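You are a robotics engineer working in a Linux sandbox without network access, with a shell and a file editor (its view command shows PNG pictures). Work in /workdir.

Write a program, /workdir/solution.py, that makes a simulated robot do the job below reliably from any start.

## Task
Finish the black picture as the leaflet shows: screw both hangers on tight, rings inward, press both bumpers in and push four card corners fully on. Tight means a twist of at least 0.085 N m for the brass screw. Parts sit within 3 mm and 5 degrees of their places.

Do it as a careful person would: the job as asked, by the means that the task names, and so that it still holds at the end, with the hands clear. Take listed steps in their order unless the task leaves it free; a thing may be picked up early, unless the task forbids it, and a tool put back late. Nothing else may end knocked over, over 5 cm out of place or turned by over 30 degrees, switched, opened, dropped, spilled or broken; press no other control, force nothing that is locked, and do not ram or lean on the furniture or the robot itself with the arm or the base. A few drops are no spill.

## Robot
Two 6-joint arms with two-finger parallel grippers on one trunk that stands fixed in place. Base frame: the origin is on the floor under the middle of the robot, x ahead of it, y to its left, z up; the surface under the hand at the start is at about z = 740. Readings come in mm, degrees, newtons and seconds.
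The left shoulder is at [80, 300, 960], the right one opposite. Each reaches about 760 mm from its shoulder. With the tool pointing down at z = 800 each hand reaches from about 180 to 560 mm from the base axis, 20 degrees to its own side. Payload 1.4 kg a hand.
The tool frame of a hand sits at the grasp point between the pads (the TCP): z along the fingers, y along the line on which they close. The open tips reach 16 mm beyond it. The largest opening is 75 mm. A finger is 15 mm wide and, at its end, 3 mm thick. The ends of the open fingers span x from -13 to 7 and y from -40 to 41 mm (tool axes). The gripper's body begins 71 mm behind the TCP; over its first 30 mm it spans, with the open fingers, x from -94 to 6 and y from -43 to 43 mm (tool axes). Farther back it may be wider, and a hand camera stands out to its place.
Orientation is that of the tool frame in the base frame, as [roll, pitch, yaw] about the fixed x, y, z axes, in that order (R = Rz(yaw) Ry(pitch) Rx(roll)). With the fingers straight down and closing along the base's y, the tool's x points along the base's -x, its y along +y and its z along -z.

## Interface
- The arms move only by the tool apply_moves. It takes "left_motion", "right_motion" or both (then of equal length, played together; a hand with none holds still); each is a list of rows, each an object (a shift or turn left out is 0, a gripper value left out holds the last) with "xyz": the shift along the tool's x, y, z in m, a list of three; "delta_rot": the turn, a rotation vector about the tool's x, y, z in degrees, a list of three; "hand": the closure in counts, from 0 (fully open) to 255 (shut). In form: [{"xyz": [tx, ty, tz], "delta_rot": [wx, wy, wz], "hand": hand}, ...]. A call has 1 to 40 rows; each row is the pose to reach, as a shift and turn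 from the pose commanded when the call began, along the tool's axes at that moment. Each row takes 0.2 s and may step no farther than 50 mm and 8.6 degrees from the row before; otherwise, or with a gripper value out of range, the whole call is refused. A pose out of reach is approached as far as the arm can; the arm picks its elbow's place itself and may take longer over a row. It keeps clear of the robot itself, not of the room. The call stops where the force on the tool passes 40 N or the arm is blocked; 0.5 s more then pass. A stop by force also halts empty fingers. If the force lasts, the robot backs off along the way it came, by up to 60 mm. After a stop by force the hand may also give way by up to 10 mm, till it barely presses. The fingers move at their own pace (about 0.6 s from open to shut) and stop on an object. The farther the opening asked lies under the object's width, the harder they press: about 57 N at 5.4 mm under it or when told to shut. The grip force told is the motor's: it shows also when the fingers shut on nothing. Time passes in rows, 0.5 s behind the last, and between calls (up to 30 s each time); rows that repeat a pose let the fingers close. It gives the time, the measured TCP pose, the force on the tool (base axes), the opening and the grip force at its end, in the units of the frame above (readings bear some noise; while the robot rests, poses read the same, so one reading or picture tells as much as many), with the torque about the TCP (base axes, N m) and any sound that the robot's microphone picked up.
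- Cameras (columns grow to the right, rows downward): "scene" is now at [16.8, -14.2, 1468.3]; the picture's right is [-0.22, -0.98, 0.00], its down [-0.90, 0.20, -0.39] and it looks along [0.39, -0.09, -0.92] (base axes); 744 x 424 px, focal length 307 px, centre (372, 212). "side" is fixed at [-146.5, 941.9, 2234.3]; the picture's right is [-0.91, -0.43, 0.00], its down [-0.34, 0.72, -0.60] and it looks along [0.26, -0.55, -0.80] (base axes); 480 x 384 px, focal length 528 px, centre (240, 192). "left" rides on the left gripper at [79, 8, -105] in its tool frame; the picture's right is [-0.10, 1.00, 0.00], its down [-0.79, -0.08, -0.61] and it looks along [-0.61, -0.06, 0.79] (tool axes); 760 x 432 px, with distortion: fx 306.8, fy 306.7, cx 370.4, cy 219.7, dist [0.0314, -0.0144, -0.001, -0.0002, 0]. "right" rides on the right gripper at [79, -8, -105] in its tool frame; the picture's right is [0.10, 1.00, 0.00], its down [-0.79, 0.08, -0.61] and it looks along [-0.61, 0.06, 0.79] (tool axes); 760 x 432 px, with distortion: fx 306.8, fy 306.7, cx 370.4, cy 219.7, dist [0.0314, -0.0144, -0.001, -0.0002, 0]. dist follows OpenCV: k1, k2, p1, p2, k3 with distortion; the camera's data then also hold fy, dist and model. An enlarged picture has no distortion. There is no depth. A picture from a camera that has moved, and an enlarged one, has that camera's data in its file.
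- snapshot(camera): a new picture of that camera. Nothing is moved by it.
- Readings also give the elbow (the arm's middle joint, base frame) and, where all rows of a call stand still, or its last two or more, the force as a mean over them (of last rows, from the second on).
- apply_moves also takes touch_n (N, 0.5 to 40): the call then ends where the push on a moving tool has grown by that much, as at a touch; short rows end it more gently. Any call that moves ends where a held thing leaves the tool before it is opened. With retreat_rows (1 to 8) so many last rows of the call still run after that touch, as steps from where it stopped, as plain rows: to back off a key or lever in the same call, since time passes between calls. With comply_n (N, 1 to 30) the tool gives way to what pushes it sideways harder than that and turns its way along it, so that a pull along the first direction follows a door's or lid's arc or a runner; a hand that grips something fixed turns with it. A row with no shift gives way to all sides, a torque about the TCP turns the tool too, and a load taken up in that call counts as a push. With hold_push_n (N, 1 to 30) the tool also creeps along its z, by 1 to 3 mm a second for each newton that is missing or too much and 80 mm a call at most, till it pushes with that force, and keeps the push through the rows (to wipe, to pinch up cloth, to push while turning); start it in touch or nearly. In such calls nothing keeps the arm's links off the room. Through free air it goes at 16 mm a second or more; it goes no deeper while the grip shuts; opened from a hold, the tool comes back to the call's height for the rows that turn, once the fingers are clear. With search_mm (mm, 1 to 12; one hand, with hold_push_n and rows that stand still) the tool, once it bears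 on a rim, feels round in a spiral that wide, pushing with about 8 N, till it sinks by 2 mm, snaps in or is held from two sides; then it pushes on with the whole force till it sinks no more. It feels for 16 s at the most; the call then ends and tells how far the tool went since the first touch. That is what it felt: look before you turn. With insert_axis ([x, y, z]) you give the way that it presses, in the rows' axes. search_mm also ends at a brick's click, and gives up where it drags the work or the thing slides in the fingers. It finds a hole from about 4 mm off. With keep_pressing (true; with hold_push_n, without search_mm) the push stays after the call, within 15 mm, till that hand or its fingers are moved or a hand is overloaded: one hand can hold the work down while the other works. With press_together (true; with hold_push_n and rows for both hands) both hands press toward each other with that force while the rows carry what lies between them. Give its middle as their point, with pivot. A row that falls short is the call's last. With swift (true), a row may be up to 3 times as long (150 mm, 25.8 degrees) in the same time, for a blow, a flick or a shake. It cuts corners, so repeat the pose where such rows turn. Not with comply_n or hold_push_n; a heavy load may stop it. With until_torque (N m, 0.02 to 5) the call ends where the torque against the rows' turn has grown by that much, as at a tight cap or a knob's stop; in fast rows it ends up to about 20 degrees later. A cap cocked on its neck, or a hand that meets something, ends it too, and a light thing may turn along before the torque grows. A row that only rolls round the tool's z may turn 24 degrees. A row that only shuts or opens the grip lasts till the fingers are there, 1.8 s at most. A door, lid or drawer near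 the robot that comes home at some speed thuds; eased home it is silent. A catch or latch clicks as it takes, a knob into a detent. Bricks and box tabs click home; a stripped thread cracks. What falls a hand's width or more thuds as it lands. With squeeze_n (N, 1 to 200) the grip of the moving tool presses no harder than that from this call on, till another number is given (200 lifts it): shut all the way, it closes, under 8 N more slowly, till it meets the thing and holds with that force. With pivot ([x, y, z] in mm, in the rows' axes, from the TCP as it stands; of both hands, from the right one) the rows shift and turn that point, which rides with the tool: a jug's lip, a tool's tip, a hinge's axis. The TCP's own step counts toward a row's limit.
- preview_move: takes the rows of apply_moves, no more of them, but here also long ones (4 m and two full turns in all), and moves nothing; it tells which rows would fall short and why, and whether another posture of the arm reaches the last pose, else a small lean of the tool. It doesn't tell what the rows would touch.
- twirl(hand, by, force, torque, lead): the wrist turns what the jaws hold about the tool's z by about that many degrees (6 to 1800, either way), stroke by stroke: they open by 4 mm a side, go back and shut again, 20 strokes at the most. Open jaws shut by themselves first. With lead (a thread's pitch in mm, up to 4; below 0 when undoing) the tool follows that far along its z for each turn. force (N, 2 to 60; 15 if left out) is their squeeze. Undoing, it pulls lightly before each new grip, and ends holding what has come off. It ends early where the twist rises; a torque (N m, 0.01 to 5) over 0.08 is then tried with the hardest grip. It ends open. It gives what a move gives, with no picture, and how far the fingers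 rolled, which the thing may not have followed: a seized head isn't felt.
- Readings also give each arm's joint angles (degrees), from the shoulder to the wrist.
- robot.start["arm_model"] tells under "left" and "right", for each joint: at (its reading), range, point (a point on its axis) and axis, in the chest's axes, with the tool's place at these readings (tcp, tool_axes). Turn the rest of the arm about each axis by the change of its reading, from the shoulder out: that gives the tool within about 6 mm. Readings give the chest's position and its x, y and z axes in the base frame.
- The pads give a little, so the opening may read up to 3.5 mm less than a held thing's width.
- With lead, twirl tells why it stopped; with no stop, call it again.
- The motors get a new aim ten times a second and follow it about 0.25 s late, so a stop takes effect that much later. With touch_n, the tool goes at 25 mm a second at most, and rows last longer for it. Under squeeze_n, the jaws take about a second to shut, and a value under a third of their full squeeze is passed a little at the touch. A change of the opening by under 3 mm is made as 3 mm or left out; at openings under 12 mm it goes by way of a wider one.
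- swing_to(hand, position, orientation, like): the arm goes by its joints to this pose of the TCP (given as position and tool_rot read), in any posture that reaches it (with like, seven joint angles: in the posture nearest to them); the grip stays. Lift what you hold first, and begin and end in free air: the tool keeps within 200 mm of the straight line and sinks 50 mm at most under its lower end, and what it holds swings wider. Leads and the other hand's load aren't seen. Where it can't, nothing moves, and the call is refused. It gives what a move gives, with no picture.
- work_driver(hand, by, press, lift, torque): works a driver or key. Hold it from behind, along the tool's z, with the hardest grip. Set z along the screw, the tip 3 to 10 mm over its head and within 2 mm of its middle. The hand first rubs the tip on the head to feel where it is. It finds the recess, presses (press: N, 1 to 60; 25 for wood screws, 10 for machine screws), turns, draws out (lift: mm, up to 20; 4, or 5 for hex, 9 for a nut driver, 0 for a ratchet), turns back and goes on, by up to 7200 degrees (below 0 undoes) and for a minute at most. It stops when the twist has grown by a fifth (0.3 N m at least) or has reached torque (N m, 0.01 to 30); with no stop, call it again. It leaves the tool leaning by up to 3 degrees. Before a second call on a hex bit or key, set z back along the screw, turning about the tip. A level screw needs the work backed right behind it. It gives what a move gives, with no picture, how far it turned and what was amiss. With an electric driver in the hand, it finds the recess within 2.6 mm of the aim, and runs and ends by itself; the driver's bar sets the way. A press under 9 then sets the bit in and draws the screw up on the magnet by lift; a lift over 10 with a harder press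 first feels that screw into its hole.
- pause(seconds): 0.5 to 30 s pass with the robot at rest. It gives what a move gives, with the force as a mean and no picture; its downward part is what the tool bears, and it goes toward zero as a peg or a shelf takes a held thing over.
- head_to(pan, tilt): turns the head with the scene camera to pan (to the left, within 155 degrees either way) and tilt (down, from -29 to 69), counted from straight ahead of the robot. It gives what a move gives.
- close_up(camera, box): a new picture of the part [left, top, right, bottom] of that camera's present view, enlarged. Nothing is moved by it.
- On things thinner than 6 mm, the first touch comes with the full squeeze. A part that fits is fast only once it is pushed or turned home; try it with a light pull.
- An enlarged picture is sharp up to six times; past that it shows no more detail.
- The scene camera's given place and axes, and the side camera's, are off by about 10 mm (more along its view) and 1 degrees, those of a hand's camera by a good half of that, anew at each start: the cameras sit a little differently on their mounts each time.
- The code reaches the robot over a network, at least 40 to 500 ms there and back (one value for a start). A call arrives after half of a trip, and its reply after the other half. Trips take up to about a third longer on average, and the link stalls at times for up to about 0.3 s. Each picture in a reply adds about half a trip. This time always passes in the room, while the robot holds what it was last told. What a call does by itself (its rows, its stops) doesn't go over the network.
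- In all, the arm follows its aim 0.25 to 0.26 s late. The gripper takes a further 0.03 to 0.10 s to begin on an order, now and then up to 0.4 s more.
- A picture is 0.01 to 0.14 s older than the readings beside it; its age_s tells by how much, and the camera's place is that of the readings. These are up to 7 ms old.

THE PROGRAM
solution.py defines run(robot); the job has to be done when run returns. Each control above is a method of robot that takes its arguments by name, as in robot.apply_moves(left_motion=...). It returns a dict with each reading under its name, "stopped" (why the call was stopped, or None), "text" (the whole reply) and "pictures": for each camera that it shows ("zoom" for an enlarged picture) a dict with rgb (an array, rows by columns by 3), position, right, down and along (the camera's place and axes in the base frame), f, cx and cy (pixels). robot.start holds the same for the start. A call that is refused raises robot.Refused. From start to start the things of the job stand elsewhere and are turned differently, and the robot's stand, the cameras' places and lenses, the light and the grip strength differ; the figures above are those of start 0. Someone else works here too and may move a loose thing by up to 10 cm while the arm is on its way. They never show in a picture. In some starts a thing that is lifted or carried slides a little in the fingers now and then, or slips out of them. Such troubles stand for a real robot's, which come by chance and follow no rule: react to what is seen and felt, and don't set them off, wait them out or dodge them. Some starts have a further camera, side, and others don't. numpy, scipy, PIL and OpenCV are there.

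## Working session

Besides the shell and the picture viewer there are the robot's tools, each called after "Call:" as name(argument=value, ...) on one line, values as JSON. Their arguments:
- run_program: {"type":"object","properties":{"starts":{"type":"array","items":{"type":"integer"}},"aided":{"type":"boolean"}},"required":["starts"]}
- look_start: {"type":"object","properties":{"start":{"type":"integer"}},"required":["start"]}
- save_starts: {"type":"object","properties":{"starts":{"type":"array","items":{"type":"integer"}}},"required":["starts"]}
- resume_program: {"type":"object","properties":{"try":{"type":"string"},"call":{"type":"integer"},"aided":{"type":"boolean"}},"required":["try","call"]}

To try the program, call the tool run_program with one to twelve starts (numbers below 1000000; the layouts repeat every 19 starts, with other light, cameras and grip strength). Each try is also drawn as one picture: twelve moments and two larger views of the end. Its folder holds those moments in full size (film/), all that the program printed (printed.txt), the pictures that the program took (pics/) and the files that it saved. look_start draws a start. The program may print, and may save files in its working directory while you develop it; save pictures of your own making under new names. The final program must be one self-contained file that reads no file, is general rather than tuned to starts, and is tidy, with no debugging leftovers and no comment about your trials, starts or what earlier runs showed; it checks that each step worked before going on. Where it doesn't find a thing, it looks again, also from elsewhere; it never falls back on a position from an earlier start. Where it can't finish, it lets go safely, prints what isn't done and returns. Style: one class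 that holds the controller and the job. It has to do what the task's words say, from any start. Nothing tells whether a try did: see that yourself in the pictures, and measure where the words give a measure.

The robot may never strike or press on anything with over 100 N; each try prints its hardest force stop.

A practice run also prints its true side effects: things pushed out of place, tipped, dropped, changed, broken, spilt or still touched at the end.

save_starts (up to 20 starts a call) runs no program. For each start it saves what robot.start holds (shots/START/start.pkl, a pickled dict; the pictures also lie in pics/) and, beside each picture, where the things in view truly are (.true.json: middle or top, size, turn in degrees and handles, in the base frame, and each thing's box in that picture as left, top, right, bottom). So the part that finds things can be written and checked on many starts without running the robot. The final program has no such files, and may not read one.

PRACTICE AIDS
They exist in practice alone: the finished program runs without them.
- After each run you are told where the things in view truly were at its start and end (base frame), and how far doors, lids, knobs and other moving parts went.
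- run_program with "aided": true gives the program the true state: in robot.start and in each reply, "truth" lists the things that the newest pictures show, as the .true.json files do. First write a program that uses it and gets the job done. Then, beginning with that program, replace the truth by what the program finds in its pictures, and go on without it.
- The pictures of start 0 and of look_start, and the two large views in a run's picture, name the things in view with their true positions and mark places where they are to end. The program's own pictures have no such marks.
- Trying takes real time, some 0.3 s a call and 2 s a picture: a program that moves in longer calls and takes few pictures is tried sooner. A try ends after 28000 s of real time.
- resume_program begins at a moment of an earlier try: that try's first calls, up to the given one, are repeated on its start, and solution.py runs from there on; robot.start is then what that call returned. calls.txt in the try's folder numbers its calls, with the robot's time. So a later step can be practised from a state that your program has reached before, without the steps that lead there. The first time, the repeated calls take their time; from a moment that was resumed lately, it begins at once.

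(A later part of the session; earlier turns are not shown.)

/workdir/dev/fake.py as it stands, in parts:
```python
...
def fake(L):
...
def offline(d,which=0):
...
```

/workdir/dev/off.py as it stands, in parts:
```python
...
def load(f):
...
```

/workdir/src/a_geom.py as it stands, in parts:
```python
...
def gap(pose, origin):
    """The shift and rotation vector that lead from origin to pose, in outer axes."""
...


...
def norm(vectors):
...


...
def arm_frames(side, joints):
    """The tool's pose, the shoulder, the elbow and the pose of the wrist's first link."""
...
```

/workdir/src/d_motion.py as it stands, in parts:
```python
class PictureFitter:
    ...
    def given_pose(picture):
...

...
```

View /tmp/m.png

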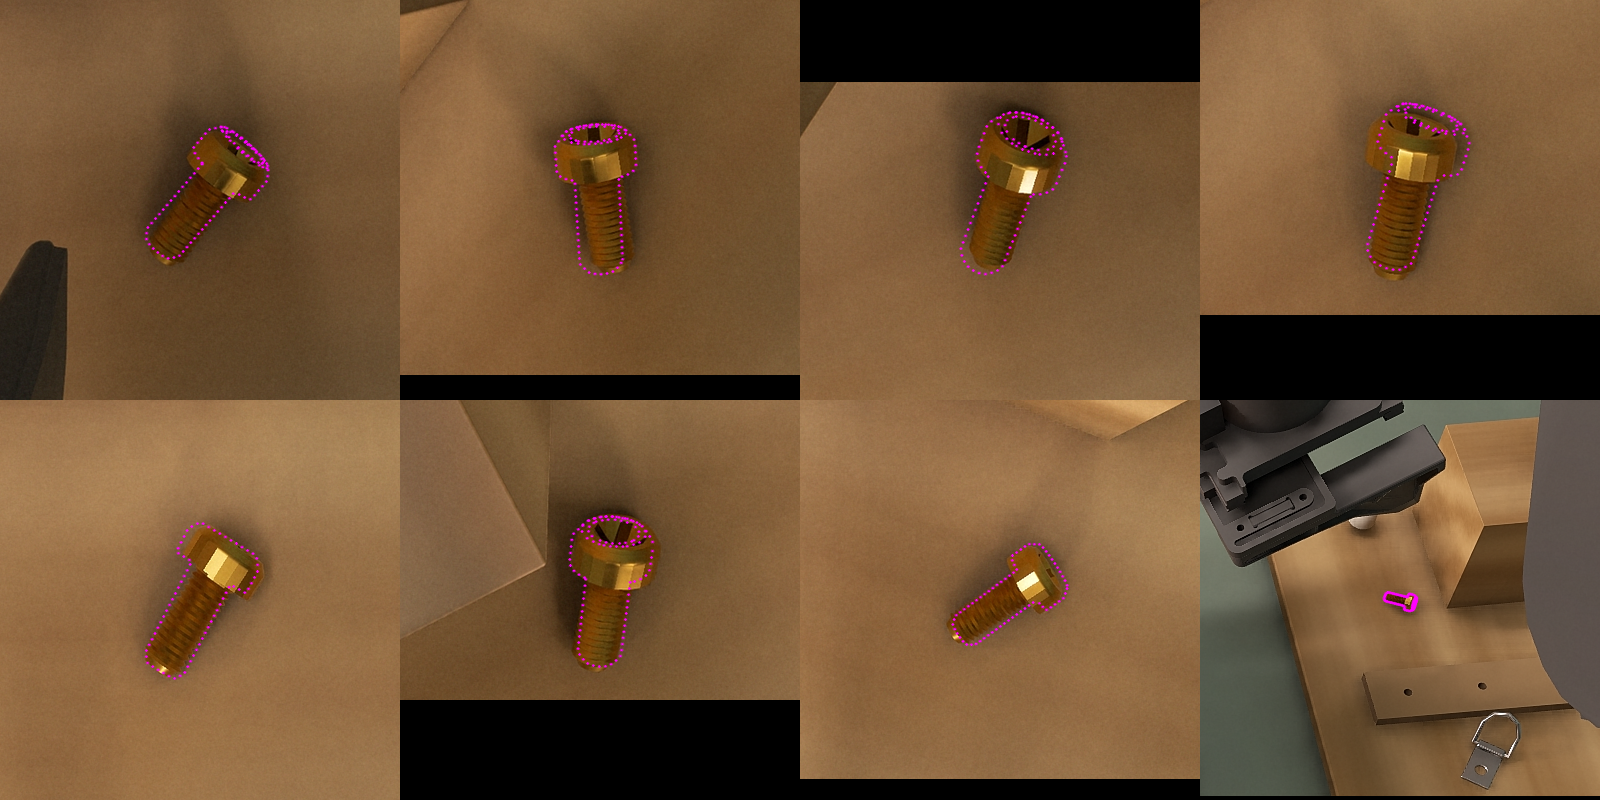

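```bash
cd /workdir && cat > /tmp/t.py <<'E'
exec(open('dev/fake.py').read())
for d in sorted(glob.glob('runs/05[345]_*')):
    d=d[5:];job,get=offline(d,0);V=pickle.load(open(f'runs/{d}/views.pkl','rb'));M=pickle.load(open(f'runs/{d}/moves.pkl','rb'))
    F=sorted(glob.glob(f"/workdir/runs/{d}/pics/*.png"),key=lambda f:int(f.split('/')[-1].split('_')[0]))[-len(V):];out=[];G=[]
    for i,v in enumerate(V):
        if not v['arm']: continue
        a=[a for a in job.arms if a.name==v['arm']][0];p=json.load(open(F[i][:-4]+'.json'));m=[m for m in M if m['call']<v['call'] and m['side']==a.side][-1]
        g=gap(job.given_pose(p),arm_frames(a.side,m['j1'])[0]@a.mount);G.append(norm(g))
        if norm(g)>1.0: out.append((i,m['call'],m['by'],len(m['aims']),m['j1'][1:4].round().tolist(),g.round(1).tolist()))
    print(d,np.percentile(G,(50,90,99)).round(2))
    for o in out: print('    ',o)
E
python3 /tmp/t.py
```

```text
053_start137 [0.82 1.17 2.07]
     (7, 11, 'travel', 21, [31.0, 74.0, 46.0], [0.7, -1.0, 0.3, -0.0, -0.2, 0.1])
     (8, 11, 'travel', 21, [31.0, 74.0, 46.0], [0.7, -1.0, 0.3, -0.0, -0.2, 0.1])
     (9, 14, 'travel', 10, [57.0, 38.0, 70.0], [0.5, -1.8, 0.3, -0.1, -0.2, 0.1])
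     (14, 25, 'travel', 27, [38.0, 71.0, 67.0], [-1.1, 0.0, -0.4, -0.1, -0.1, -0.1])
     (15, 25, 'travel', 27, [38.0, 71.0, 67.0], [-1.1, 0.0, -0.4, -0.2, -0.1, -0.1])
     (33, 87, 'glide', 12, [55.0, 53.0, 61.0], [-0.9, -0.4, -0.0, -0.1, 0.0, 0.0])
     (37, 99, 'lay_hanger', 2, [55.0, 53.0, 61.0], [-1.0, -0.5, -0.1, -0.1, -0.0, 0.0])
     (45, 120, 'travel', 16, [48.0, 61.0, 51.0], [-1.0, -0.4, -0.0, -0.1, 0.0, 0.1])
     (46, 120, 'travel', 16, [48.0, 61.0, 51.0], [-1.0, -0.4, -0.0, -0.1, 0.0, 0.1])
     (47, 120, 'travel', 16, [48.0, 61.0, 51.0], [-1.0, -0.4, -0.0, -0.1, 0.0, 0.1])
     (48, 120, 'travel', 16, [48.0, 61.0, 51.0], [-1.0, -0.4, -0.0, -0.1, 0.0, 0.1])
     (104, 216, 'travel', 23, [33.0, 76.0, 78.0], [-0.9, 0.3, -0.2, -0.2, -0.0, -0.1])
     (105, 219, 'travel', 21, [41.0, 67.0, 75.0], [-0.7, 0.8, -0.2, -0.2, 0.0, -0.0])
     (108, 228, 'travel', 26, [39.0, 67.0, 71.0], [-1.0, -0.1, -0.3, -0.2, -0.1, -0.1])
     (111, 237, 'travel', 18, [38.0, 87.0, 44.0], [-1.0, -0.6, 0.0, -0.1, 0.0, 0.0])
     (115, 243, 'travel', 17, [39.0, 86.0, 70.0], [-0.6, 0.8, -0.1, -0.1, -0.0, -0.1])
     (128, 262, 'travel', 23, [33.0, 76.0, 78.0], [-1.0, 0.2, -0.2, -0.2, -0.1, -0.1])
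     (133, 277, 'travel', 29, [32.0, 79.0, 60.0], [-1.1, -0.4, -0.3, -0.2, -0.1, 0.0])
     (134, 280, 'travel', 24, [45.0, 74.0, 54.0], [-1.1, 0.3, -0.4, -0.1, -0.1, -0.1])
     (156, 326, 'travel', 24, [38.0, 84.0, 47.0], [-1.0, -0.4, 0.1, -0.2, 0.0, -0.0])
     (160, 338, 'travel', 17, [26.0, 103.0, 32.0], [0.8, -0.7, -0.5, 0.0, -0.1, -0.0])
     (164, 345, 'glide', 7, [22.0, 96.0, 13.0], [-0.9, -0.3, -0.4, 0.0, -0.1, 0.1])
     (167, 361, 'travel', 26, [56.0, 42.0, 79.0], [0.6, -1.8, 0.5, -0.1, -0.2, 0.0])
     (168, 361, 'travel', 26, [56.0, 42.0, 79.0], [0.6, -1.9, 0.5, -0.1, -0.2, 0.0])
     (170, 361, 'travel', 26, [56.0, 42.0, 79.0], [0.6, -1.9, 0.3, -0.1, -0.2, 0.0])
     (172, 361, 'travel', 26, [56.0, 42.0, 79.0], [0.6, -2.0, 0.2, -0.1, -0.2, 0.0])
     (199, 456, 'travel', 15, [25.0, 97.0, 70.0], [-0.1, 1.0, -0.3, -0.1, -0.0, 0.0])
     (202, 465, 'travel', 29, [31.0, 79.0, 61.0], [-1.6, -0.3, -0.6, -0.1, -0.1, -0.0])
     (203, 468, 'travel', 24, [30.0, 98.0, 35.0], [0.7, -1.6, 0.3, -0.0, -0.2, -0.0])
     (222, 504, 'travel', 23, [37.0, 70.0, 79.0], [-1.0, 0.1, -0.2, -0.2, -0.1, -0.1])
     (241, 537, 'travel', 23, [33.0, 76.0, 78.0], [-0.8, 0.6, -0.2, -0.1, -0.1, -0.0])
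     (246, 552, 'travel', 27, [41.0, 64.0, 68.0], [-1.2, -0.1, -0.2, -0.2, -0.1, -0.0])
     (249, 561, 'travel', 30, [28.0, 84.0, 59.0], [-1.3, -0.3, -0.3, -0.2, -0.2, -0.1])
053_start140 [0.89 1.39 1.68]
     (8, 12, 'travel', 31, [50.0, 50.0, 65.0], [-1.1, -1.3, -0.3, 0.1, 0.1, -0.0])
     (9, 12, 'travel', 31, [50.0, 50.0, 65.0], [-1.2, -1.3, -0.2, 0.1, 0.0, -0.0])
     (10, 15, 'travel', 12, [42.0, 65.0, 60.0], [-0.5, -1.5, 0.4, 0.0, 0.0, -0.0])
     (11, 17, 'travel', 10, [8.0, 118.0, 20.0], [-0.0, -1.0, 0.8, 0.1, -0.0, -0.0])
     (15, 26, 'travel', 30, [41.0, 66.0, 61.0], [-1.2, 0.3, -0.0, 0.1, 0.0, -0.1])
     (16, 26, 'travel', 30, [41.0, 66.0, 61.0], [-1.2, 0.3, -0.0, 0.1, 0.0, -0.1])
     (21, 37, 'travel', 20, [45.0, 59.0, 67.0], [-0.5, -1.1, -0.2, -0.1, 0.0, -0.0])
     (25, 45, 'glide', 5, [52.0, 85.0, 28.0], [-0.6, -0.8, -0.3, 0.1, 0.1, -0.0])
     (28, 65, 'travel', 20, [25.0, 91.0, 39.0], [-0.3, -1.1, 0.6, 0.0, 0.0, -0.1])
     (30, 69, 'glide', 5, [34.0, 94.0, 28.0], [-0.1, -1.2, 0.5, 0.1, 0.0, 0.0])
     (31, 74, 'glide', 6, [32.0, 92.0, 33.0], [-0.2, -1.1, 0.3, 0.1, -0.0, 0.0])
     (32, 76, 'travel', 8, [58.0, 47.0, 63.0], [-0.2, -1.3, 0.5, 0.0, 0.0, -0.0])
     (33, 76, 'travel', 8, [58.0, 47.0, 63.0], [-0.2, -1.3, 0.5, 0.0, 0.0, -0.1])
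     (34, 79, 'glide', 14, [60.0, 48.0, 60.0], [-0.3, -1.2, 0.5, -0.0, -0.0, -0.0])
     (35, 81, 'glide', 12, [59.0, 48.0, 60.0], [-0.3, -1.3, 0.3, 0.1, -0.0, -0.0])
     (36, 83, 'glide', 13, [59.0, 49.0, 59.0], [-0.0, -1.1, 0.3, -0.0, 0.0, 0.0])
     (37, 83, 'glide', 13, [59.0, 49.0, 59.0], [-0.0, -1.1, 0.3, -0.0, 0.0, 0.0])
     (38, 83, 'glide', 13, [59.0, 49.0, 59.0], [-0.0, -1.1, 0.3, -0.0, 0.0, 0.0])
     (39, 91, 'lay_hanger', 2, [59.0, 49.0, 60.0], [-0.2, -1.0, 0.3, 0.0, 0.0, 0.0])
     (40, 95, 'lay_hanger', 2, [59.0, 49.0, 59.0], [-0.0, -1.1, 0.5, 0.1, 0.0, -0.1])
     (41, 100, 'glide', 5, [58.0, 45.0, 65.0], [-0.1, -0.9, 0.5, 0.1, -0.0, 0.0])
     (42, 100, 'glide', 5, [58.0, 45.0, 65.0], [-0.1, -0.9, 0.5, 0.1, -0.0, 0.0])
     (43, 103, 'travel', 5, [60.0, 32.0, 78.0], [-0.4, -1.0, 0.4, 0.0, 0.0, -0.0])
     (44, 105, 'glide', 7, [60.0, 43.0, 64.0], [-0.2, -0.9, 0.4, -0.0, 0.0, -0.0])
     (45, 107, 'glide', 6, [61.0, 46.0, 62.0], [-0.0, -1.3, 0.6, 0.0, -0.0, -0.0])
     (46, 111, 'glide', 6, [60.0, 41.0, 67.0], [-0.1, -1.1, 0.5, 0.0, -0.0, -0.0])
     (47, 113, 'travel', 3, [58.0, 46.0, 64.0], [-0.4, -1.1, 0.4, 0.0, -0.0, 0.0])
     (48, 113, 'travel', 3, [58.0, 46.0, 64.0], [-0.4, -1.1, 0.4, 0.0, -0.0, 0.0])
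     (49, 116, 'glide', 14, [58.0, 50.0, 58.0], [-0.1, -0.9, 0.4, 0.1, 0.0, -0.0])
     (50, 118, 'glide', 10, [58.0, 51.0, 58.0], [-0.2, -1.0, 0.2, -0.0, -0.0, -0.0])
     (51, 120, 'glide', 13, [58.0, 51.0, 57.0], [-0.2, -1.0, 0.4, 0.0, -0.0, 0.0])
     (52, 120, 'glide', 13, [58.0, 51.0, 57.0], [-0.1, -1.0, 0.4, 0.0, -0.0, 0.0])
     (53, 120, 'glide', 13, [58.0, 51.0, 57.0], [-0.1, -1.0, 0.4, 0.0, -0.0, 0.0])
     (54, 129, 'lay_hanger', 2, [58.0, 52.0, 57.0], [0.0, -1.0, 0.2, 0.1, 0.0, -0.1])
     (55, 133, 'lay_hanger', 2, [58.0, 51.0, 58.0], [-0.4, -1.0, 0.5, 0.0, 0.0, 0.0])
     (56, 141, 'glide', 6, [57.0, 48.0, 63.0], [-0.6, -1.2, 0.2, 0.0, 0.0, 0.0])
     (57, 141, 'glide', 6, [57.0, 48.0, 63.0], [-0.6, -1.2, 0.2, 0.0, 0.0, 0.0])
     (63, 153, 'travel', 20, [37.0, 85.0, 63.0], [-0.3, 1.0, -0.1, 0.0, -0.0, 0.0])
     (70, 177, 'travel', 20, [49.0, 49.0, 66.0], [-0.0, -1.3, 0.3, 0.0, -0.0, 0.0])
     (71, 179, 'glide', 7, [52.0, 57.0, 57.0], [-0.0, -1.0, 0.4, 0.0, 0.0, -0.0])
     (74, 196, 'travel', 27, [59.0, 71.0, 42.0], [-1.1, -0.3, -0.6, 0.0, 0.0, 0.0])
     (75, 196, 'travel', 27, [59.0, 71.0, 42.0], [-1.1, -0.3, -0.6, 0.0, 0.0, -0.0])
     (76, 196, 'travel', 27, [59.0, 71.0, 42.0], [-1.1, -0.3, -0.7, 0.0, 0.0, -0.0])
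     (77, 196, 'travel', 27, [59.0, 71.0, 42.0], [-1.1, -0.3, -0.7, 0.0, 0.0, 0.0])
     (78, 201, 'glide', 16, [60.0, 76.0, 36.0], [-0.9, -0.2, -0.9, -0.0, 0.0, 0.0])
     (79, 203, 'glide', 13, [60.0, 76.0, 35.0], [-1.2, -0.6, -0.4, 0.0, 0.0, 0.0])
     (80, 203, 'glide', 13, [60.0, 76.0, 35.0], [-1.1, -0.6, -0.4, 0.0, 0.0, 0.0])
     (81, 203, 'glide', 13, [60.0, 76.0, 35.0], [-1.1, -0.6, -0.4, 0.0, 0.0, 0.0])
     (82, 207, 'glide', 16, [63.0, 69.0, 41.0], [-1.0, -0.5, -0.7, 0.1, 0.0, -0.0])
     (83, 209, 'glide', 12, [63.0, 69.0, 41.0], [-1.0, -0.1, -0.5, -0.0, 0.0, -0.0])
     (84, 211, 'glide', 14, [64.0, 67.0, 42.0], [-1.2, -0.4, -0.6, -0.0, 0.0, -0.0])
     (85, 211, 'glide', 14, [64.0, 67.0, 42.0], [-1.2, -0.4, -0.6, -0.0, 0.0, -0.0])
     (86, 214, 'glide', 7, [64.0, 68.0, 42.0], [-1.2, -0.2, -0.7, 0.0, 0.0, -0.0])
     (87, 214, 'glide', 7, [64.0, 68.0, 42.0], [-1.2, -0.2, -0.7, 0.0, 0.0, -0.0])
     (88, 217, 'glide', 17, [64.0, 67.0, 42.0], [-0.9, -0.3, -0.5, -0.0, 0.0, -0.0])
     (89, 217, 'glide', 17, [64.0, 67.0, 42.0], [-0.9, -0.3, -0.5, -0.0, 0.0, -0.0])
     (90, 220, 'glide', 22, [64.0, 67.0, 42.0], [-1.3, -0.4, -0.7, 0.1, 0.0, -0.1])
     (91, 220, 'glide', 22, [64.0, 67.0, 42.0], [-1.3, -0.4, -0.7, 0.1, 0.0, -0.1])
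     (92, 224, 'glide', 5, [62.0, 65.0, 49.0], [-1.3, -0.3, -0.5, -0.0, -0.0, 0.0])
     (93, 224, 'glide', 5, [62.0, 65.0, 49.0], [-1.3, -0.3, -0.5, -0.0, -0.0, 0.0])
     (94, 224, 'glide', 5, [62.0, 65.0, 49.0], [-1.3, -0.3, -0.5, -0.0, -0.0, 0.0])
     (95, 224, 'glide', 5, [62.0, 65.0, 49.0], [-1.3, -0.2, -0.5, -0.0, -0.0, 0.0])
     (112, 262, 'lay_hanger', 2, [54.0, 62.0, 58.0], [-0.3, -1.0, -0.2, -0.1, 0.1, -0.0])
     (113, 264, 'lay_hanger', 2, [54.0, 62.0, 58.0], [-0.5, -0.9, -0.0, -0.0, 0.1, 0.0])
     (114, 272, 'glide', 5, [53.0, 58.0, 63.0], [-0.4, -0.9, -0.2, -0.1, 0.0, 0.0])
     (142, 323, 'travel', 14, [3.0, 124.0, -6.0], [-1.3, -0.0, 0.1, 0.1, -0.0, -0.0])
     (143, 325, 'glide', 7, [13.0, 118.0, -11.0], [-1.3, -0.2, -0.1, 0.0, -0.0, -0.0])
     (146, 342, 'travel', 24, [32.0, 79.0, 61.0], [-0.5, -0.8, 0.7, 0.0, 0.0, -0.0])
     (147, 342, 'travel', 24, [32.0, 79.0, 61.0], [-0.4, -0.9, 0.7, 0.0, 0.0, -0.0])
     (149, 342, 'travel', 24, [32.0, 79.0, 61.0], [-0.2, -1.0, 0.8, 0.0, -0.0, -0.0])
     (151, 342, 'travel', 24, [32.0, 79.0, 61.0], [-0.1, -1.1, 0.9, 0.0, -0.0, -0.1])
     (161, 381, 'travel', 24, [38.0, 76.0, 32.0], [-0.6, -1.2, 0.4, 0.0, 0.0, 0.0])
     (162, 381, 'travel', 24, [38.0, 76.0, 32.0], [-0.6, -1.2, 0.4, 0.0, 0.0, 0.0])
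     (164, 381, 'travel', 24, [38.0, 76.0, 32.0], [-0.5, -1.3, 0.3, 0.0, 0.0, 0.0])
     (166, 381, 'travel', 24, [38.0, 76.0, 32.0], [-0.5, -1.2, 0.3, 0.0, 0.0, 0.0])
     (174, 416, 'travel', 24, [43.0, 59.0, 31.0], [-0.3, -1.1, 0.5, 0.0, -0.0, 0.0])
     (175, 416, 'travel', 24, [43.0, 59.0, 31.0], [-0.3, -1.1, 0.4, 0.1, -0.0, 0.0])
     (216, 533, 'travel', 18, [60.0, 50.0, 46.0], [-0.2, -1.0, 0.3, 0.0, -0.0, -0.0])
     (217, 533, 'travel', 18, [60.0, 50.0, 46.0], [-0.2, -1.0, 0.3, 0.0, -0.0, -0.0])
     (228, 576, 'travel', 24, [40.0, 104.0, -8.0], [-0.5, -1.4, 0.7, 0.1, 0.1, 0.0])
     (229, 583, 'travel', 29, [34.0, 94.0, 57.0], [-1.2, 0.6, -0.3, 0.1, 0.0, -0.0])
     (230, 585, 'travel', 29, [23.0, 94.0, 58.0], [-1.0, 0.2, 0.1, 0.0, -0.0, 0.0])
     (242, 620, 'travel', 22, [60.0, 47.0, 39.0], [-1.0, -0.5, 0.4, 0.0, 0.0, -0.0])
     (249, 641, 'travel', 28, [28.0, 130.0, -36.0], [-1.1, -1.2, 0.4, -0.0, -0.0, -0.0])
     (267, 710, 'travel', 31, [52.0, 61.0, 66.0], [-1.3, 0.3, -0.5, 0.1, 0.0, -0.1])
     (268, 712, 'glide', 7, [57.0, 61.0, 59.0], [-1.2, 0.4, -0.3, 0.1, 0.0, -0.1])
     (269, 714, 'glide', 5, [58.0, 62.0, 57.0], [-1.5, 0.6, -0.2, 0.1, 0.0, 0.0])
     (270, 721, 'glide', 6, [57.0, 58.0, 62.0], [-1.5, 0.4, -0.5, 0.1, 0.1, -0.0])
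     (271, 723, 'travel', 40, [25.0, 117.0, 42.0], [-0.5, -1.0, -0.1, -0.0, 0.1, 0.0])
     (272, 723, 'travel', 40, [25.0, 117.0, 42.0], [-0.5, -1.0, -0.1, -0.0, 0.1, 0.0])
     (273, 732, 'glide', 8, [30.0, 119.0, 26.0], [-0.4, -1.2, -0.3, 0.0, 0.0, -0.0])
053_start141 [0.85 1.37 2.13]
     (10, 14, 'travel', 22, [32.0, 72.0, 48.0], [1.1, -0.2, 0.9, -0.1, -0.0, 0.1])
     (11, 14, 'travel', 22, [32.0, 72.0, 48.0], [0.4, -0.8, 0.7, -0.0, 0.0, 0.0])
     (15, 23, 'travel', 20, [49.0, 52.0, 58.0], [0.2, -1.5, 0.5, -0.1, 0.0, -0.0])
     (16, 25, 'travel', 6, [68.0, 18.0, 76.0], [1.4, -2.8, 1.3, -0.4, -0.4, -0.0])
     (18, 31, 'travel', 25, [34.0, 76.0, 69.0], [-1.1, 0.0, -0.6, -0.0, 0.1, 0.1])
     (19, 31, 'travel', 25, [34.0, 76.0, 69.0], [-1.1, 0.0, -0.5, -0.0, 0.1, 0.1])
     (20, 34, 'travel', 10, [11.0, 96.0, 60.0], [-1.0, -0.3, -0.6, 0.0, 0.1, 0.1])
     (24, 42, 'travel', 12, [42.0, 66.0, 83.0], [0.4, -0.7, -0.8, -0.1, -0.0, 0.0])
     (26, 46, 'travel', 13, [59.0, 54.0, 82.0], [-0.0, -1.1, -0.5, -0.0, 0.0, -0.0])
     (27, 48, 'glide', 7, [62.0, 62.0, 71.0], [-0.1, -0.8, -0.8, -0.1, -0.0, -0.0])
     (28, 50, 'glide', 5, [62.0, 63.0, 69.0], [0.0, -1.1, -0.6, -0.0, -0.0, -0.0])
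     (29, 59, 'glide', 6, [61.0, 61.0, 72.0], [0.0, -1.1, -0.5, -0.1, -0.0, 0.0])
     (32, 64, 'glide', 15, [43.0, 80.0, 54.0], [0.1, -1.0, -0.3, -0.1, -0.0, 0.0])
     (33, 66, 'glide', 13, [43.0, 80.0, 54.0], [0.3, -1.0, -0.7, -0.0, 0.0, 0.0])
     (34, 68, 'glide', 13, [44.0, 80.0, 54.0], [-0.1, -1.0, -0.5, -0.1, -0.1, 0.0])
     (35, 68, 'glide', 13, [44.0, 80.0, 54.0], [-0.2, -1.0, -0.5, -0.1, -0.1, 0.0])
     (36, 68, 'glide', 13, [44.0, 80.0, 54.0], [-0.2, -1.0, -0.5, -0.1, -0.1, 0.0])
     (38, 75, 'glide', 5, [42.0, 76.0, 59.0], [-0.1, -0.8, -0.6, -0.1, 0.0, 0.1])
     (39, 75, 'glide', 5, [42.0, 76.0, 59.0], [-0.1, -0.8, -0.6, -0.1, 0.0, 0.1])
     (69, 135, 'glide', 6, [42.0, 93.0, 54.0], [0.3, -1.0, -0.5, -0.1, 0.0, 0.0])
     (74, 144, 'glide', 15, [41.0, 83.0, 57.0], [0.3, -1.1, -0.1, -0.0, 0.0, -0.0])
     (75, 144, 'glide', 15, [41.0, 83.0, 57.0], [0.3, -1.0, -0.1, -0.0, 0.0, -0.0])
     (76, 144, 'glide', 15, [41.0, 83.0, 57.0], [0.3, -1.0, -0.1, -0.0, 0.0, -0.0])
     (77, 149, 'glide', 6, [38.0, 80.0, 62.0], [0.0, -1.2, -0.3, -0.1, -0.0, 0.0])
     (78, 149, 'glide', 6, [38.0, 80.0, 62.0], [0.0, -1.2, -0.3, -0.1, -0.0, 0.0])
     (92, 177, 'glide', 12, [40.0, 81.0, 60.0], [0.1, -0.9, -0.4, -0.1, -0.1, 0.0])
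     (101, 188, 'glide', 7, [39.0, 83.0, 59.0], [0.2, -0.9, -0.4, -0.1, -0.0, 0.0])
     (102, 188, 'glide', 7, [39.0, 83.0, 59.0], [0.2, -0.9, -0.4, -0.1, -0.0, 0.0])
     (103, 188, 'glide', 7, [39.0, 83.0, 59.0], [0.2, -0.9, -0.4, -0.1, -0.0, 0.0])
     (117, 212, 'glide', 7, [21.0, 93.0, 25.0], [-0.8, 0.1, -0.7, -0.1, -0.1, -0.0])
     (120, 226, 'travel', 27, [51.0, 45.0, 76.0], [0.4, -1.6, 0.9, -0.0, 0.0, 0.0])
     (121, 226, 'travel', 27, [51.0, 45.0, 76.0], [0.4, -1.6, 0.9, -0.0, -0.0, 0.0])
     (123, 226, 'travel', 27, [51.0, 45.0, 76.0], [0.4, -1.9, 0.9, -0.0, -0.0, 0.0])
     (125, 226, 'travel', 27, [51.0, 45.0, 76.0], [0.4, -2.0, 0.9, -0.0, -0.0, -0.0])
     (134, 265, 'travel', 25, [39.0, 65.0, 37.0], [0.8, -1.1, 1.0, -0.1, 0.0, 0.0])
     (135, 265, 'travel', 25, [39.0, 65.0, 37.0], [0.8, -1.1, 1.0, -0.1, 0.0, -0.0])
     (137, 265, 'travel', 25, [39.0, 65.0, 37.0], [0.7, -1.3, 0.9, -0.1, 0.0, -0.0])
     (139, 265, 'travel', 25, [39.0, 65.0, 37.0], [0.7, -1.4, 0.8, -0.1, 0.0, -0.0])
     (148, 312, 'travel', 19, [54.0, 72.0, 60.0], [-0.3, -1.1, -0.6, -0.1, -0.0, -0.0])
     (149, 314, 'glide', 7, [56.0, 77.0, 50.0], [-0.6, -1.4, -0.8, -0.0, -0.0, 0.1])
     (150, 316, 'glide', 5, [57.0, 77.0, 48.0], [-0.7, -1.1, -0.6, -0.1, -0.1, 0.0])
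     (151, 322, 'glide', 6, [55.0, 76.0, 52.0], [-0.7, -0.9, -0.5, -0.1, 0.0, 0.0])
     (152, 324, 'travel', 39, [36.0, 94.0, 68.0], [-0.9, 0.4, -0.6, -0.0, 0.1, 0.0])
     (153, 324, 'travel', 39, [36.0, 94.0, 68.0], [-0.9, 0.4, -0.6, -0.0, 0.1, 0.0])
     (154, 327, 'glide', 12, [37.0, 96.0, 65.0], [-1.1, 0.5, -0.6, -0.1, 0.0, 0.0])
     (155, 329, 'glide', 11, [38.0, 97.0, 64.0], [-1.1, 0.1, -0.7, 0.0, 0.1, 0.0])
     (156, 331, 'glide', 16, [38.0, 97.0, 63.0], [-1.1, 0.1, -1.0, 0.0, 0.1, 0.0])
     (157, 331, 'glide', 16, [38.0, 97.0, 63.0], [-1.1, 0.2, -1.0, 0.0, 0.1, 0.0])
     (161, 347, 'glide', 7, [62.0, 58.0, 58.0], [-0.9, 0.4, -0.6, 0.0, 0.1, 0.1])
     (162, 349, 'glide', 5, [63.0, 59.0, 56.0], [-1.0, 0.3, -0.3, -0.0, 0.0, 0.1])
     (163, 357, 'glide', 6, [62.0, 55.0, 61.0], [-1.0, 0.3, -0.3, -0.1, 0.1, -0.0])
     (183, 394, 'glide', 5, [65.0, 53.0, 61.0], [-0.9, 0.2, -0.6, -0.0, 0.1, 0.0])
     (184, 400, 'glide', 6, [64.0, 47.0, 69.0], [-1.1, 0.5, -0.2, -0.0, 0.0, -0.0])
< truncated lines 181-1058 >
..., 612, 'glide', 5, [20.0, 163.0, -76.0], [-0.4, -1.1, -1.3, 0.1, -0.0, -0.0])
     (306, 612, 'glide', 5, [20.0, 163.0, -76.0], [-0.4, -1.1, -1.3, 0.1, -0.0, -0.0])
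     (307, 615, 'glide', 18, [20.0, 163.0, -75.0], [-0.4, -0.9, -1.2, 0.0, -0.0, -0.1])
     (308, 615, 'glide', 18, [20.0, 163.0, -75.0], [-0.4, -0.9, -1.2, 0.0, -0.0, -0.1])
     (309, 618, 'glide', 28, [19.0, 162.0, -74.0], [-0.6, -1.0, -1.2, 0.1, -0.0, -0.1])
     (310, 618, 'glide', 28, [19.0, 162.0, -74.0], [-0.6, -1.0, -1.2, 0.1, -0.0, -0.1])
     (311, 621, 'glide', 6, [16.0, 162.0, -70.0], [0.0, -1.0, -1.2, 0.0, 0.0, -0.0])
     (312, 623, 'glide', 14, [20.0, 163.0, -76.0], [-0.4, -1.2, -1.3, 0.0, 0.0, 0.0])
     (313, 623, 'glide', 14, [20.0, 163.0, -76.0], [-0.4, -1.2, -1.3, 0.0, 0.0, 0.0])
     (314, 626, 'glide', 5, [20.0, 163.0, -75.0], [-0.5, -1.2, -1.2, 0.0, -0.0, -0.0])
     (315, 626, 'glide', 5, [20.0, 163.0, -75.0], [-0.5, -1.2, -1.2, 0.0, -0.0, -0.0])
     (316, 629, 'glide', 18, [20.0, 163.0, -75.0], [-0.0, -1.1, -1.3, -0.0, 0.0, 0.0])
     (317, 629, 'glide', 18, [20.0, 163.0, -75.0], [-0.0, -1.1, -1.3, -0.0, 0.0, 0.0])
     (318, 632, 'glide', 29, [19.0, 162.0, -73.0], [-0.7, -0.8, -1.3, 0.1, -0.0, -0.1])
     (319, 632, 'glide', 29, [19.0, 162.0, -73.0], [-0.7, -0.9, -1.3, 0.1, -0.0, -0.1])
     (320, 635, 'glide', 6, [17.0, 162.0, -70.0], [-0.1, -0.9, -1.2, 0.0, -0.0, -0.1])
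     (321, 637, 'glide', 11, [18.0, 163.0, -73.0], [-0.5, -0.9, -0.8, 0.0, -0.0, -0.1])
     (322, 639, 'glide', 16, [20.0, 163.0, -76.0], [-0.2, -1.0, -1.0, 0.0, 0.0, -0.0])
     (323, 639, 'glide', 16, [20.0, 163.0, -76.0], [-0.2, -1.0, -1.0, 0.0, 0.0, -0.0])
     (324, 642, 'glide', 5, [20.0, 163.0, -76.0], [-0.2, -0.8, -1.4, 0.1, -0.0, -0.1])
     (325, 642, 'glide', 5, [20.0, 163.0, -76.0], [-0.2, -0.8, -1.4, 0.1, -0.0, -0.1])
     (326, 645, 'glide', 18, [20.0, 163.0, -75.0], [-0.4, -1.0, -1.4, 0.1, -0.0, -0.0])
     (327, 645, 'glide', 18, [20.0, 163.0, -75.0], [-0.4, -1.0, -1.4, 0.1, -0.0, -0.0])
     (328, 648, 'glide', 28, [20.0, 163.0, -75.0], [-0.5, -1.0, -1.1, 0.1, -0.0, -0.0])
     (329, 648, 'glide', 28, [20.0, 163.0, -75.0], [-0.5, -1.0, -1.1, 0.1, -0.0, -0.0])
     (339, 680, 'travel', 23, [15.0, 104.0, 52.0], [-1.6, 0.3, 0.7, 0.0, -0.0, 0.0])
     (340, 682, 'glide', 7, [22.0, 110.0, 39.0], [-1.3, 0.2, 0.4, 0.0, -0.0, 0.1])
     (341, 684, 'glide', 5, [23.0, 111.0, 35.0], [-1.8, -0.1, 0.6, 0.0, -0.0, 0.0])
     (342, 693, 'glide', 6, [20.0, 109.0, 41.0], [-1.5, -0.1, 0.1, -0.0, 0.0, -0.0])
     (343, 695, 'travel', 18, [56.0, 61.0, 68.0], [-1.3, 1.2, -0.1, -0.1, 0.0, -0.0])
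     (348, 709, 'travel', 19, [49.0, 64.0, 67.0], [-1.3, -0.2, -0.2, 0.0, 0.0, -0.2])
     (350, 713, 'glide', 6, [52.0, 71.0, 54.0], [-0.1, 1.1, -0.2, -0.0, 0.0, -0.0])
     (355, 741, 'travel', 31, [52.0, 56.0, 72.0], [-1.5, 1.0, -0.4, -0.1, -0.0, -0.0])
     (356, 743, 'glide', 7, [55.0, 64.0, 61.0], [-1.8, 1.2, -0.3, -0.1, -0.0, -0.0])
     (357, 748, 'glide', 5, [56.0, 65.0, 60.0], [-1.6, 0.9, -0.3, -0.1, -0.0, -0.1])
     (358, 756, 'glide', 6, [55.0, 61.0, 65.0], [-1.2, 1.1, -0.2, -0.1, -0.0, -0.0])
     (359, 758, 'travel', 21, [16.0, 123.0, 4.0], [-1.1, 0.1, 0.6, 0.0, 0.0, -0.0])
     (363, 776, 'glide', 6, [22.0, 107.0, 32.0], [0.9, -0.6, -0.4, 0.1, 0.0, -0.1])
     (393, 852, 'travel', 20, [27.0, 121.0, 15.0], [-0.9, -0.3, -0.5, 0.0, -0.0, -0.0])
     (394, 859, 'travel', 15, [42.0, 70.0, 77.0], [-1.7, 0.6, -0.7, -0.1, -0.0, 0.0])
     (395, 861, 'travel', 3, [39.0, 76.0, 75.0], [-1.5, 0.7, -0.3, -0.0, -0.0, -0.0])
     (396, 863, 'glide', 7, [37.0, 90.0, 60.0], [-1.3, 0.5, -0.3, -0.1, -0.0, -0.0])
     (397, 865, 'glide', 6, [40.0, 89.0, 60.0], [-1.5, 0.5, -0.2, 0.0, -0.1, -0.0])
     (398, 875, 'glide', 6, [39.0, 84.0, 66.0], [-1.6, 0.4, -0.3, 0.0, -0.0, -0.0])
     (399, 877, 'travel', 36, [47.0, 74.0, 50.0], [-0.2, 1.3, -0.0, 0.0, -0.0, 0.0])
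     (400, 877, 'travel', 36, [47.0, 74.0, 50.0], [-0.2, 1.3, -0.0, 0.0, -0.0, 0.0])
     (401, 886, 'glide', 9, [50.0, 75.0, 52.0], [-0.3, 1.2, -0.4, 0.0, 0.1, -0.0])
     (407, 903, 'travel', 21, [54.0, 51.0, 60.0], [-1.6, -0.2, 0.4, -0.0, -0.1, 0.1])
     (414, 926, 'travel', 20, [57.0, 65.0, 54.0], [-1.0, -0.3, -0.9, -0.0, -0.1, -0.1])
     (416, 935, 'travel', 3, [17.0, 107.0, 56.0], [0.0, 1.0, -0.2, 0.0, 0.0, 0.0])
     (418, 939, 'glide', 5, [23.0, 115.0, 40.0], [0.1, 1.1, -0.1, 0.0, 0.0, 0.0])
     (420, 945, 'travel', 37, [51.0, 68.0, 54.0], [-1.0, 0.3, -0.1, 0.0, 0.1, -0.0])
     (421, 945, 'travel', 37, [51.0, 68.0, 54.0], [-1.0, 0.3, -0.1, 0.0, 0.1, 0.0])
     (425, 960, 'travel', 20, [50.0, 62.0, 50.0], [-0.2, -0.8, -1.0, 0.0, -0.1, -0.1])
     (450, 1045, 'travel', 16, [28.0, 84.0, 64.0], [-1.6, 0.3, 0.2, -0.1, 0.0, 0.0])
     (451, 1047, 'glide', 7, [29.0, 95.0, 49.0], [-1.6, 0.1, 0.4, -0.0, -0.0, 0.0])
     (452, 1049, 'glide', 6, [30.0, 97.0, 47.0], [-1.5, 0.5, 0.3, -0.0, 0.0, 0.1])
     (453, 1053, 'glide', 6, [28.0, 94.0, 51.0], [-1.4, 0.1, 0.4, 0.0, 0.0, -0.0])
     (454, 1055, 'travel', 11, [50.0, 65.0, 49.0], [-1.5, 0.1, 0.2, 0.0, 0.0, 0.0])
     (455, 1055, 'travel', 11, [50.0, 65.0, 49.0], [-1.5, 0.1, 0.2, 0.0, 0.0, 0.0])
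     (456, 1062, 'glide', 8, [53.0, 63.0, 52.0], [-1.2, -0.4, 0.2, 0.0, 0.0, -0.0])
055_start165 [0.89 1.77 2.81]
     (8, 12, 'travel', 24, [44.0, 45.0, 73.0], [0.3, -2.0, 0.4, 0.1, -0.0, -0.1])
     (9, 12, 'travel', 24, [44.0, 45.0, 73.0], [0.3, -2.0, 0.4, 0.1, -0.0, -0.1])
     (10, 15, 'travel', 11, [58.0, 36.0, 73.0], [-0.3, -1.9, 0.7, 0.1, -0.1, -0.1])
     (11, 17, 'travel', 10, [18.0, 105.0, 18.0], [0.0, -1.6, 0.6, 0.1, -0.1, -0.0])
     (14, 23, 'travel', 7, [39.0, 71.0, 49.0], [-0.8, 0.4, -0.4, 0.1, -0.1, -0.1])
     (15, 26, 'travel', 14, [26.0, 84.0, 79.0], [0.4, -0.9, -0.2, 0.0, 0.0, 0.0])
     (16, 26, 'travel', 14, [26.0, 84.0, 79.0], [0.4, -0.9, -0.2, 0.0, 0.0, 0.0])
     (19, 33, 'travel', 10, [-11.0, 141.0, 26.0], [-1.0, -0.9, -0.0, 0.1, -0.0, -0.0])
     (20, 35, 'travel', 14, [1.0, 114.0, 50.0], [-1.1, 0.4, 0.0, 0.1, -0.1, 0.0])
     (21, 37, 'travel', 9, [18.0, 89.0, 77.0], [-1.0, -0.2, -0.2, 0.1, -0.1, -0.1])
     (25, 45, 'glide', 5, [48.0, 98.0, 54.0], [0.5, 0.8, -0.9, 0.0, 0.0, 0.1])
     (27, 56, 'travel', 25, [32.0, 96.0, 48.0], [-0.3, -1.3, -0.5, 0.1, -0.0, 0.0])
     (28, 56, 'travel', 25, [32.0, 96.0, 48.0], [-0.4, -1.3, -0.5, 0.1, -0.0, 0.0])
     (29, 59, 'glide', 15, [35.0, 99.0, 43.0], [0.0, -1.1, -0.3, 0.0, 0.1, 0.0])
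     (30, 61, 'glide', 13, [35.0, 98.0, 43.0], [-0.2, -1.1, -0.5, 0.0, 0.0, 0.0])
     (31, 63, 'glide', 14, [35.0, 98.0, 43.0], [0.1, -1.7, -0.4, 0.1, -0.0, -0.0])
     (32, 63, 'glide', 14, [35.0, 98.0, 43.0], [0.1, -1.7, -0.4, 0.1, -0.0, -0.0])
     (33, 63, 'glide', 14, [35.0, 98.0, 43.0], [-0.0, -1.7, -0.4, 0.1, -0.0, -0.0])
     (34, 70, 'lay_hanger', 2, [35.0, 99.0, 43.0], [0.1, -1.3, -0.6, 0.0, 0.0, 0.0])
     (35, 72, 'lay_hanger', 2, [35.0, 99.0, 43.0], [0.2, -1.3, -0.6, 0.0, 0.0, -0.0])
     (36, 77, 'glide', 5, [32.0, 96.0, 49.0], [-0.7, -1.4, -0.5, 0.1, -0.0, -0.0])
     (37, 77, 'glide', 5, [32.0, 96.0, 49.0], [-0.7, -1.4, -0.5, 0.1, -0.0, -0.0])
     (47, 99, 'glide', 16, [36.0, 86.0, 48.0], [-1.0, -0.2, 0.2, 0.1, -0.1, -0.0])
     (48, 99, 'glide', 16, [36.0, 86.0, 48.0], [-1.0, -0.2, 0.2, 0.1, -0.1, -0.0])
     (49, 99, 'glide', 16, [36.0, 86.0, 48.0], [-1.0, -0.2, 0.2, 0.1, -0.1, -0.0])
     (56, 113, 'glide', 15, [39.0, 81.0, 51.0], [-1.0, 0.3, 0.1, 0.0, -0.0, 0.0])
     (57, 113, 'glide', 15, [39.0, 81.0, 51.0], [-1.0, 0.3, 0.1, 0.0, -0.0, 0.0])
     (75, 140, 'travel', 14, [24.0, 116.0, 1.0], [-1.1, 0.3, -0.2, 0.1, 0.0, -0.0])
     (79, 146, 'travel', 22, [42.0, 75.0, 63.0], [-0.8, 0.9, -0.3, 0.0, -0.1, -0.0])
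     (84, 159, 'travel', 17, [30.0, 91.0, 59.0], [-0.9, -0.0, 0.5, 0.1, -0.0, 0.0])
     (85, 159, 'travel', 17, [30.0, 91.0, 59.0], [-0.9, -0.0, 0.5, 0.1, -0.0, 0.0])
     (88, 166, 'glide', 15, [32.0, 94.0, 54.0], [-1.0, 0.1, 0.2, 0.1, -0.1, -0.0])
     (89, 166, 'glide', 15, [32.0, 94.0, 54.0], [-1.0, 0.1, 0.2, 0.1, -0.1, -0.0])
     (90, 166, 'glide', 15, [32.0, 94.0, 54.0], [-1.0, 0.1, 0.2, 0.1, -0.1, -0.0])
     (98, 186, 'travel', 6, [36.0, 75.0, 74.0], [-0.8, 0.9, -0.0, 0.1, -0.1, -0.0])
     (100, 190, 'glide', 5, [38.0, 88.0, 60.0], [-1.0, 0.6, -0.2, 0.0, -0.1, 0.0])
     (101, 200, 'glide', 6, [36.0, 85.0, 65.0], [-0.7, 0.8, -0.2, 0.1, -0.1, 0.0])
     (102, 202, 'travel', 3, [34.0, 87.0, 62.0], [-1.0, 0.8, -0.1, 0.0, -0.1, -0.0])
     (103, 202, 'travel', 3, [34.0, 87.0, 62.0], [-1.0, 0.8, -0.1, 0.0, -0.1, -0.0])
     (104, 205, 'glide', 14, [35.0, 91.0, 58.0], [-1.0, 0.6, -0.1, 0.1, -0.1, -0.0])
     (105, 207, 'glide', 13, [35.0, 90.0, 58.0], [-1.0, 0.7, -0.0, 0.0, -0.1, -0.0])
     (106, 209, 'glide', 15, [36.0, 91.0, 57.0], [-0.9, 0.3, 0.2, 0.1, -0.1, -0.0])
     (107, 209, 'glide', 15, [36.0, 91.0, 57.0], [-0.9, 0.3, 0.2, 0.1, -0.1, -0.0])
     (108, 209, 'glide', 15, [36.0, 91.0, 57.0], [-0.9, 0.3, 0.2, 0.1, -0.1, -0.0])
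     (111, 217, 'travel', 9, [49.0, 80.0, 64.0], [-0.4, 1.4, -0.4, 0.0, -0.1, 0.1])
     (112, 219, 'glide', 7, [56.0, 81.0, 55.0], [-0.5, 1.2, -0.4, 0.1, -0.1, 0.1])
     (113, 221, 'glide', 5, [57.0, 83.0, 53.0], [-0.7, 0.9, -0.8, 0.1, -0.1, 0.0])
     (114, 229, 'glide', 6, [54.0, 81.0, 58.0], [-0.5, 1.2, -0.6, 0.1, -0.1, 0.1])
     (115, 231, 'travel', 29, [30.0, 104.0, 50.0], [-0.4, -1.3, -0.4, 0.0, 0.0, 0.0])
     (116, 231, 'travel', 29, [30.0, 104.0, 50.0], [-0.4, -1.3, -0.4, 0.0, 0.0, 0.0])
     (117, 231, 'travel', 29, [30.0, 104.0, 50.0], [-0.4, -1.3, -0.4, 0.0, 0.0, 0.0])
     (118, 231, 'travel', 29, [30.0, 104.0, 50.0], [-0.4, -1.3, -0.4, 0.0, 0.0, 0.0])
     (119, 236, 'glide', 15, [32.0, 108.0, 45.0], [-0.8, -1.7, -0.6, 0.1, 0.0, 0.0])
     (120, 238, 'glide', 14, [32.0, 109.0, 44.0], [-0.6, -1.5, -0.1, 0.1, 0.0, -0.0])
     (121, 238, 'glide', 14, [32.0, 109.0, 44.0], [-0.6, -1.5, -0.1, 0.1, 0.0, -0.0])
     (122, 238, 'glide', 14, [32.0, 109.0, 44.0], [-0.6, -1.5, -0.1, 0.1, 0.0, -0.0])
     (123, 242, 'glide', 16, [33.0, 105.0, 47.0], [-0.4, -1.7, -0.4, 0.1, 0.0, 0.0])
     (124, 244, 'glide', 12, [33.0, 106.0, 46.0], [-0.4, -1.6, -0.5, 0.1, 0.0, -0.0])
     (125, 246, 'glide', 15, [34.0, 105.0, 45.0], [-0.5, -1.6, -0.6, 0.1, -0.0, -0.0])
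     (126, 246, 'glide', 15, [34.0, 105.0, 45.0], [-0.5, -1.6, -0.6, 0.1, -0.0, -0.0])
     (127, 249, 'glide', 3, [33.0, 106.0, 45.0], [-0.5, -1.6, -0.7, 0.1, 0.1, 0.1])
     (128, 249, 'glide', 3, [33.0, 106.0, 45.0], [-0.5, -1.6, -0.7, 0.1, 0.1, 0.1])
     (129, 252, 'glide', 15, [34.0, 106.0, 45.0], [-0.6, -2.0, -0.3, 0.1, 0.1, 0.0])
     (130, 252, 'glide', 15, [34.0, 106.0, 45.0], [-0.6, -2.0, -0.3, 0.1, 0.1, 0.0])
     (131, 255, 'glide', 21, [34.0, 106.0, 45.0], [-0.5, -1.8, -0.3, 0.1, 0.0, -0.0])
     (132, 255, 'glide', 21, [34.0, 106.0, 45.0], [-0.6, -1.8, -0.3, 0.1, 0.0, -0.0])
     (133, 258, 'glide', 6, [34.0, 105.0, 45.0], [-0.4, -1.6, -0.4, 0.0, -0.0, -0.0])
     (134, 258, 'glide', 6, [34.0, 105.0, 45.0], [-0.4, -1.6, -0.4, 0.0, -0.0, -0.0])
     (135, 263, 'glide', 5, [30.0, 103.0, 51.0], [-0.7, -1.8, -0.4, 0.1, -0.1, 0.1])
     (136, 263, 'glide', 5, [30.0, 103.0, 51.0], [-0.7, -1.8, -0.4, 0.1, -0.1, 0.1])
     (137, 263, 'glide', 5, [30.0, 103.0, 51.0], [-0.7, -1.8, -0.4, 0.1, -0.1, 0.1])
     (138, 263, 'glide', 5, [30.0, 103.0, 51.0], [-0.7, -1.8, -0.4, 0.1, -0.1, 0.1])
     (145, 275, 'travel', 11, [16.0, 86.0, 49.0], [-1.2, 0.0, 0.3, 0.0, -0.0, -0.0])
     (149, 296, 'travel', 27, [30.0, 87.0, 39.0], [-0.4, -1.6, 0.7, 0.1, -0.1, -0.0])
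     (150, 296, 'travel', 27, [30.0, 87.0, 39.0], [-0.4, -2.6, 0.8, 0.0, -0.2, -0.1])
     (152, 296, 'travel', 27, [30.0, 87.0, 39.0], [-0.4, -2.8, 0.7, 0.0, -0.2, -0.1])
     (154, 296, 'travel', 27, [30.0, 87.0, 39.0], [-0.5, -2.9, 0.6, 0.0, -0.2, -0.1])
     (162, 332, 'travel', 27, [46.0, 52.0, 51.0], [-0.3, -1.8, 1.1, 0.2, -0.1, -0.0])
     (163, 332, 'travel', 27, [46.0, 52.0, 51.0], [-0.3, -1.9, 1.0, 0.2, -0.1, -0.0])
     (165, 332, 'travel', 27, [46.0, 52.0, 51.0], [-0.4, -2.0, 0.9, 0.2, -0.1, -0.0])
     (167, 332, 'travel', 27, [46.0, 52.0, 51.0], [-0.4, -2.1, 0.9, 0.2, -0.1, -0.1])
     (176, 376, 'travel', 12, [21.0, 117.0, 46.0], [-0.2, -1.1, -0.2, 0.0, 0.0, 0.0])
     (201, 435, 'travel', 13, [-6.0, 147.0, 24.0], [-1.0, -0.0, 0.3, 0.0, -0.0, -0.0])
     (220, 472, 'travel', 18, [-20.0, 148.0, 31.0], [-1.2, -0.1, -0.1, 0.1, -0.0, 0.0])
     (221, 475, 'travel', 26, [-16.0, 133.0, 65.0], [-1.0, -0.1, 0.4, 0.1, -0.1, -0.1])
     (225, 487, 'travel', 18, [24.0, 89.0, 60.0], [-1.1, 0.3, 0.2, 0.1, -0.0, -0.0])
     (238, 502, 'travel', 26, [2.0, 119.0, 68.0], [-1.0, 0.6, -0.4, 0.1, -0.0, -0.0])
     (239, 505, 'travel', 27, [1.0, 116.0, 69.0], [-1.5, 0.4, -0.0, 0.1, -0.1, 0.0])
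     (241, 511, 'travel', 19, [31.0, 93.0, 38.0], [0.4, -1.1, 0.3, 0.0, -0.0, -0.1])
     (244, 520, 'travel', 14, [20.0, 94.0, 64.0], [-0.3, -1.3, 0.1, 0.0, -0.0, -0.0])
     (246, 524, 'glide', 7, [39.0, 85.0, 60.0], [-0.6, -0.9, -0.2, 0.1, -0.1, 0.0])
     (252, 532, 'travel', 24, [38.0, 76.0, 71.0], [-1.1, 0.6, -0.1, 0.1, -0.1, -0.0])
     (254, 536, 'glide', 7, [38.0, 86.0, 61.0], [-0.6, -1.0, 0.4, 0.1, -0.0, -0.0])
     (260, 544, 'travel', 24, [38.0, 76.0, 71.0], [-1.5, 0.6, -0.0, 0.1, -0.1, 0.0])
     (271, 557, 'travel', 24, [39.0, 65.0, 79.0], [-1.1, 0.7, -0.3, 0.1, -0.1, 0.0])
     (272, 560, 'travel', 16, [54.0, 58.0, 73.0], [-0.7, -1.0, -0.2, 0.1, 0.1, -0.0])
     (273, 563, 'travel', 26, [57.0, 49.0, 55.0], [-0.3, -1.8, 0.6, 0.1, -0.1, -0.0])
     (274, 566, 'travel', 29, [32.0, 76.0, 68.0], [-1.7, 0.2, -0.2, 0.1, -0.1, 0.0])
     (275, 569, 'travel', 26, [20.0, 83.0, 75.0], [-0.9, 0.6, -0.3, 0.1, -0.1, -0.0])
     (277, 575, 'travel', 19, [29.0, 96.0, 38.0], [0.2, -1.3, -0.2, 0.0, -0.1, -0.0])
     (278, 578, 'travel', 22, [38.0, 73.0, 70.0], [-0.6, 0.8, -0.2, 0.1, -0.1, 0.0])
     (279, 581, 'travel', 27, [74.0, 26.0, 58.0], [3.2, -4.2, 8.4, -0.6, -1.4, -0.0])
     (280, 584, 'travel', 13, [27.0, 85.0, 81.0], [0.6, -0.8, -0.2, 0.1, 0.0, -0.0])
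     (285, 598, 'travel', 14, [34.0, 115.0, -5.0], [0.7, -0.1, -1.0, -0.0, -0.1, 0.1])
     (295, 642, 'travel', 23, [59.0, 51.0, 33.0], [0.4, -0.9, 0.0, 0.1, -0.1, -0.1])
     (302, 666, 'travel', 25, [41.0, 108.0, -32.0], [-0.1, -0.2, -1.0, 0.0, -0.2, -0.0])
     (315, 712, 'travel', 16, [54.0, 51.0, 74.0], [-0.4, -0.8, 0.6, 0.1, 0.0, 0.0])
     (322, 736, 'travel', 17, [40.0, 107.0, -30.0], [-0.2, -0.3, -0.9, 0.0, -0.1, -0.1])
     (323, 744, 'travel', 18, [23.0, 93.0, 66.0], [-0.8, 0.7, -0.0, 0.1, -0.1, 0.0])
     (329, 767, 'glide', 8, [33.0, 100.0, 48.0], [-0.9, 0.3, 0.3, 0.0, -0.1, -0.1])
     (340, 803, 'travel', 28, [20.0, 98.0, 64.0], [-1.5, 0.1, -0.1, 0.1, -0.0, 0.0])
     (341, 805, 'glide', 7, [25.0, 105.0, 52.0], [-1.4, 0.3, -0.1, 0.0, -0.1, -0.0])
     (342, 807, 'glide', 5, [26.0, 107.0, 50.0], [-1.4, 0.4, -0.0, 0.1, -0.1, -0.0])
     (343, 813, 'glide', 6, [24.0, 103.0, 55.0], [-1.3, 0.3, 0.1, 0.1, -0.2, 0.0])
     (346, 822, 'glide', 8, [9.0, 138.0, 37.0], [-0.4, -1.2, -0.2, 0.1, -0.0, -0.0])
```

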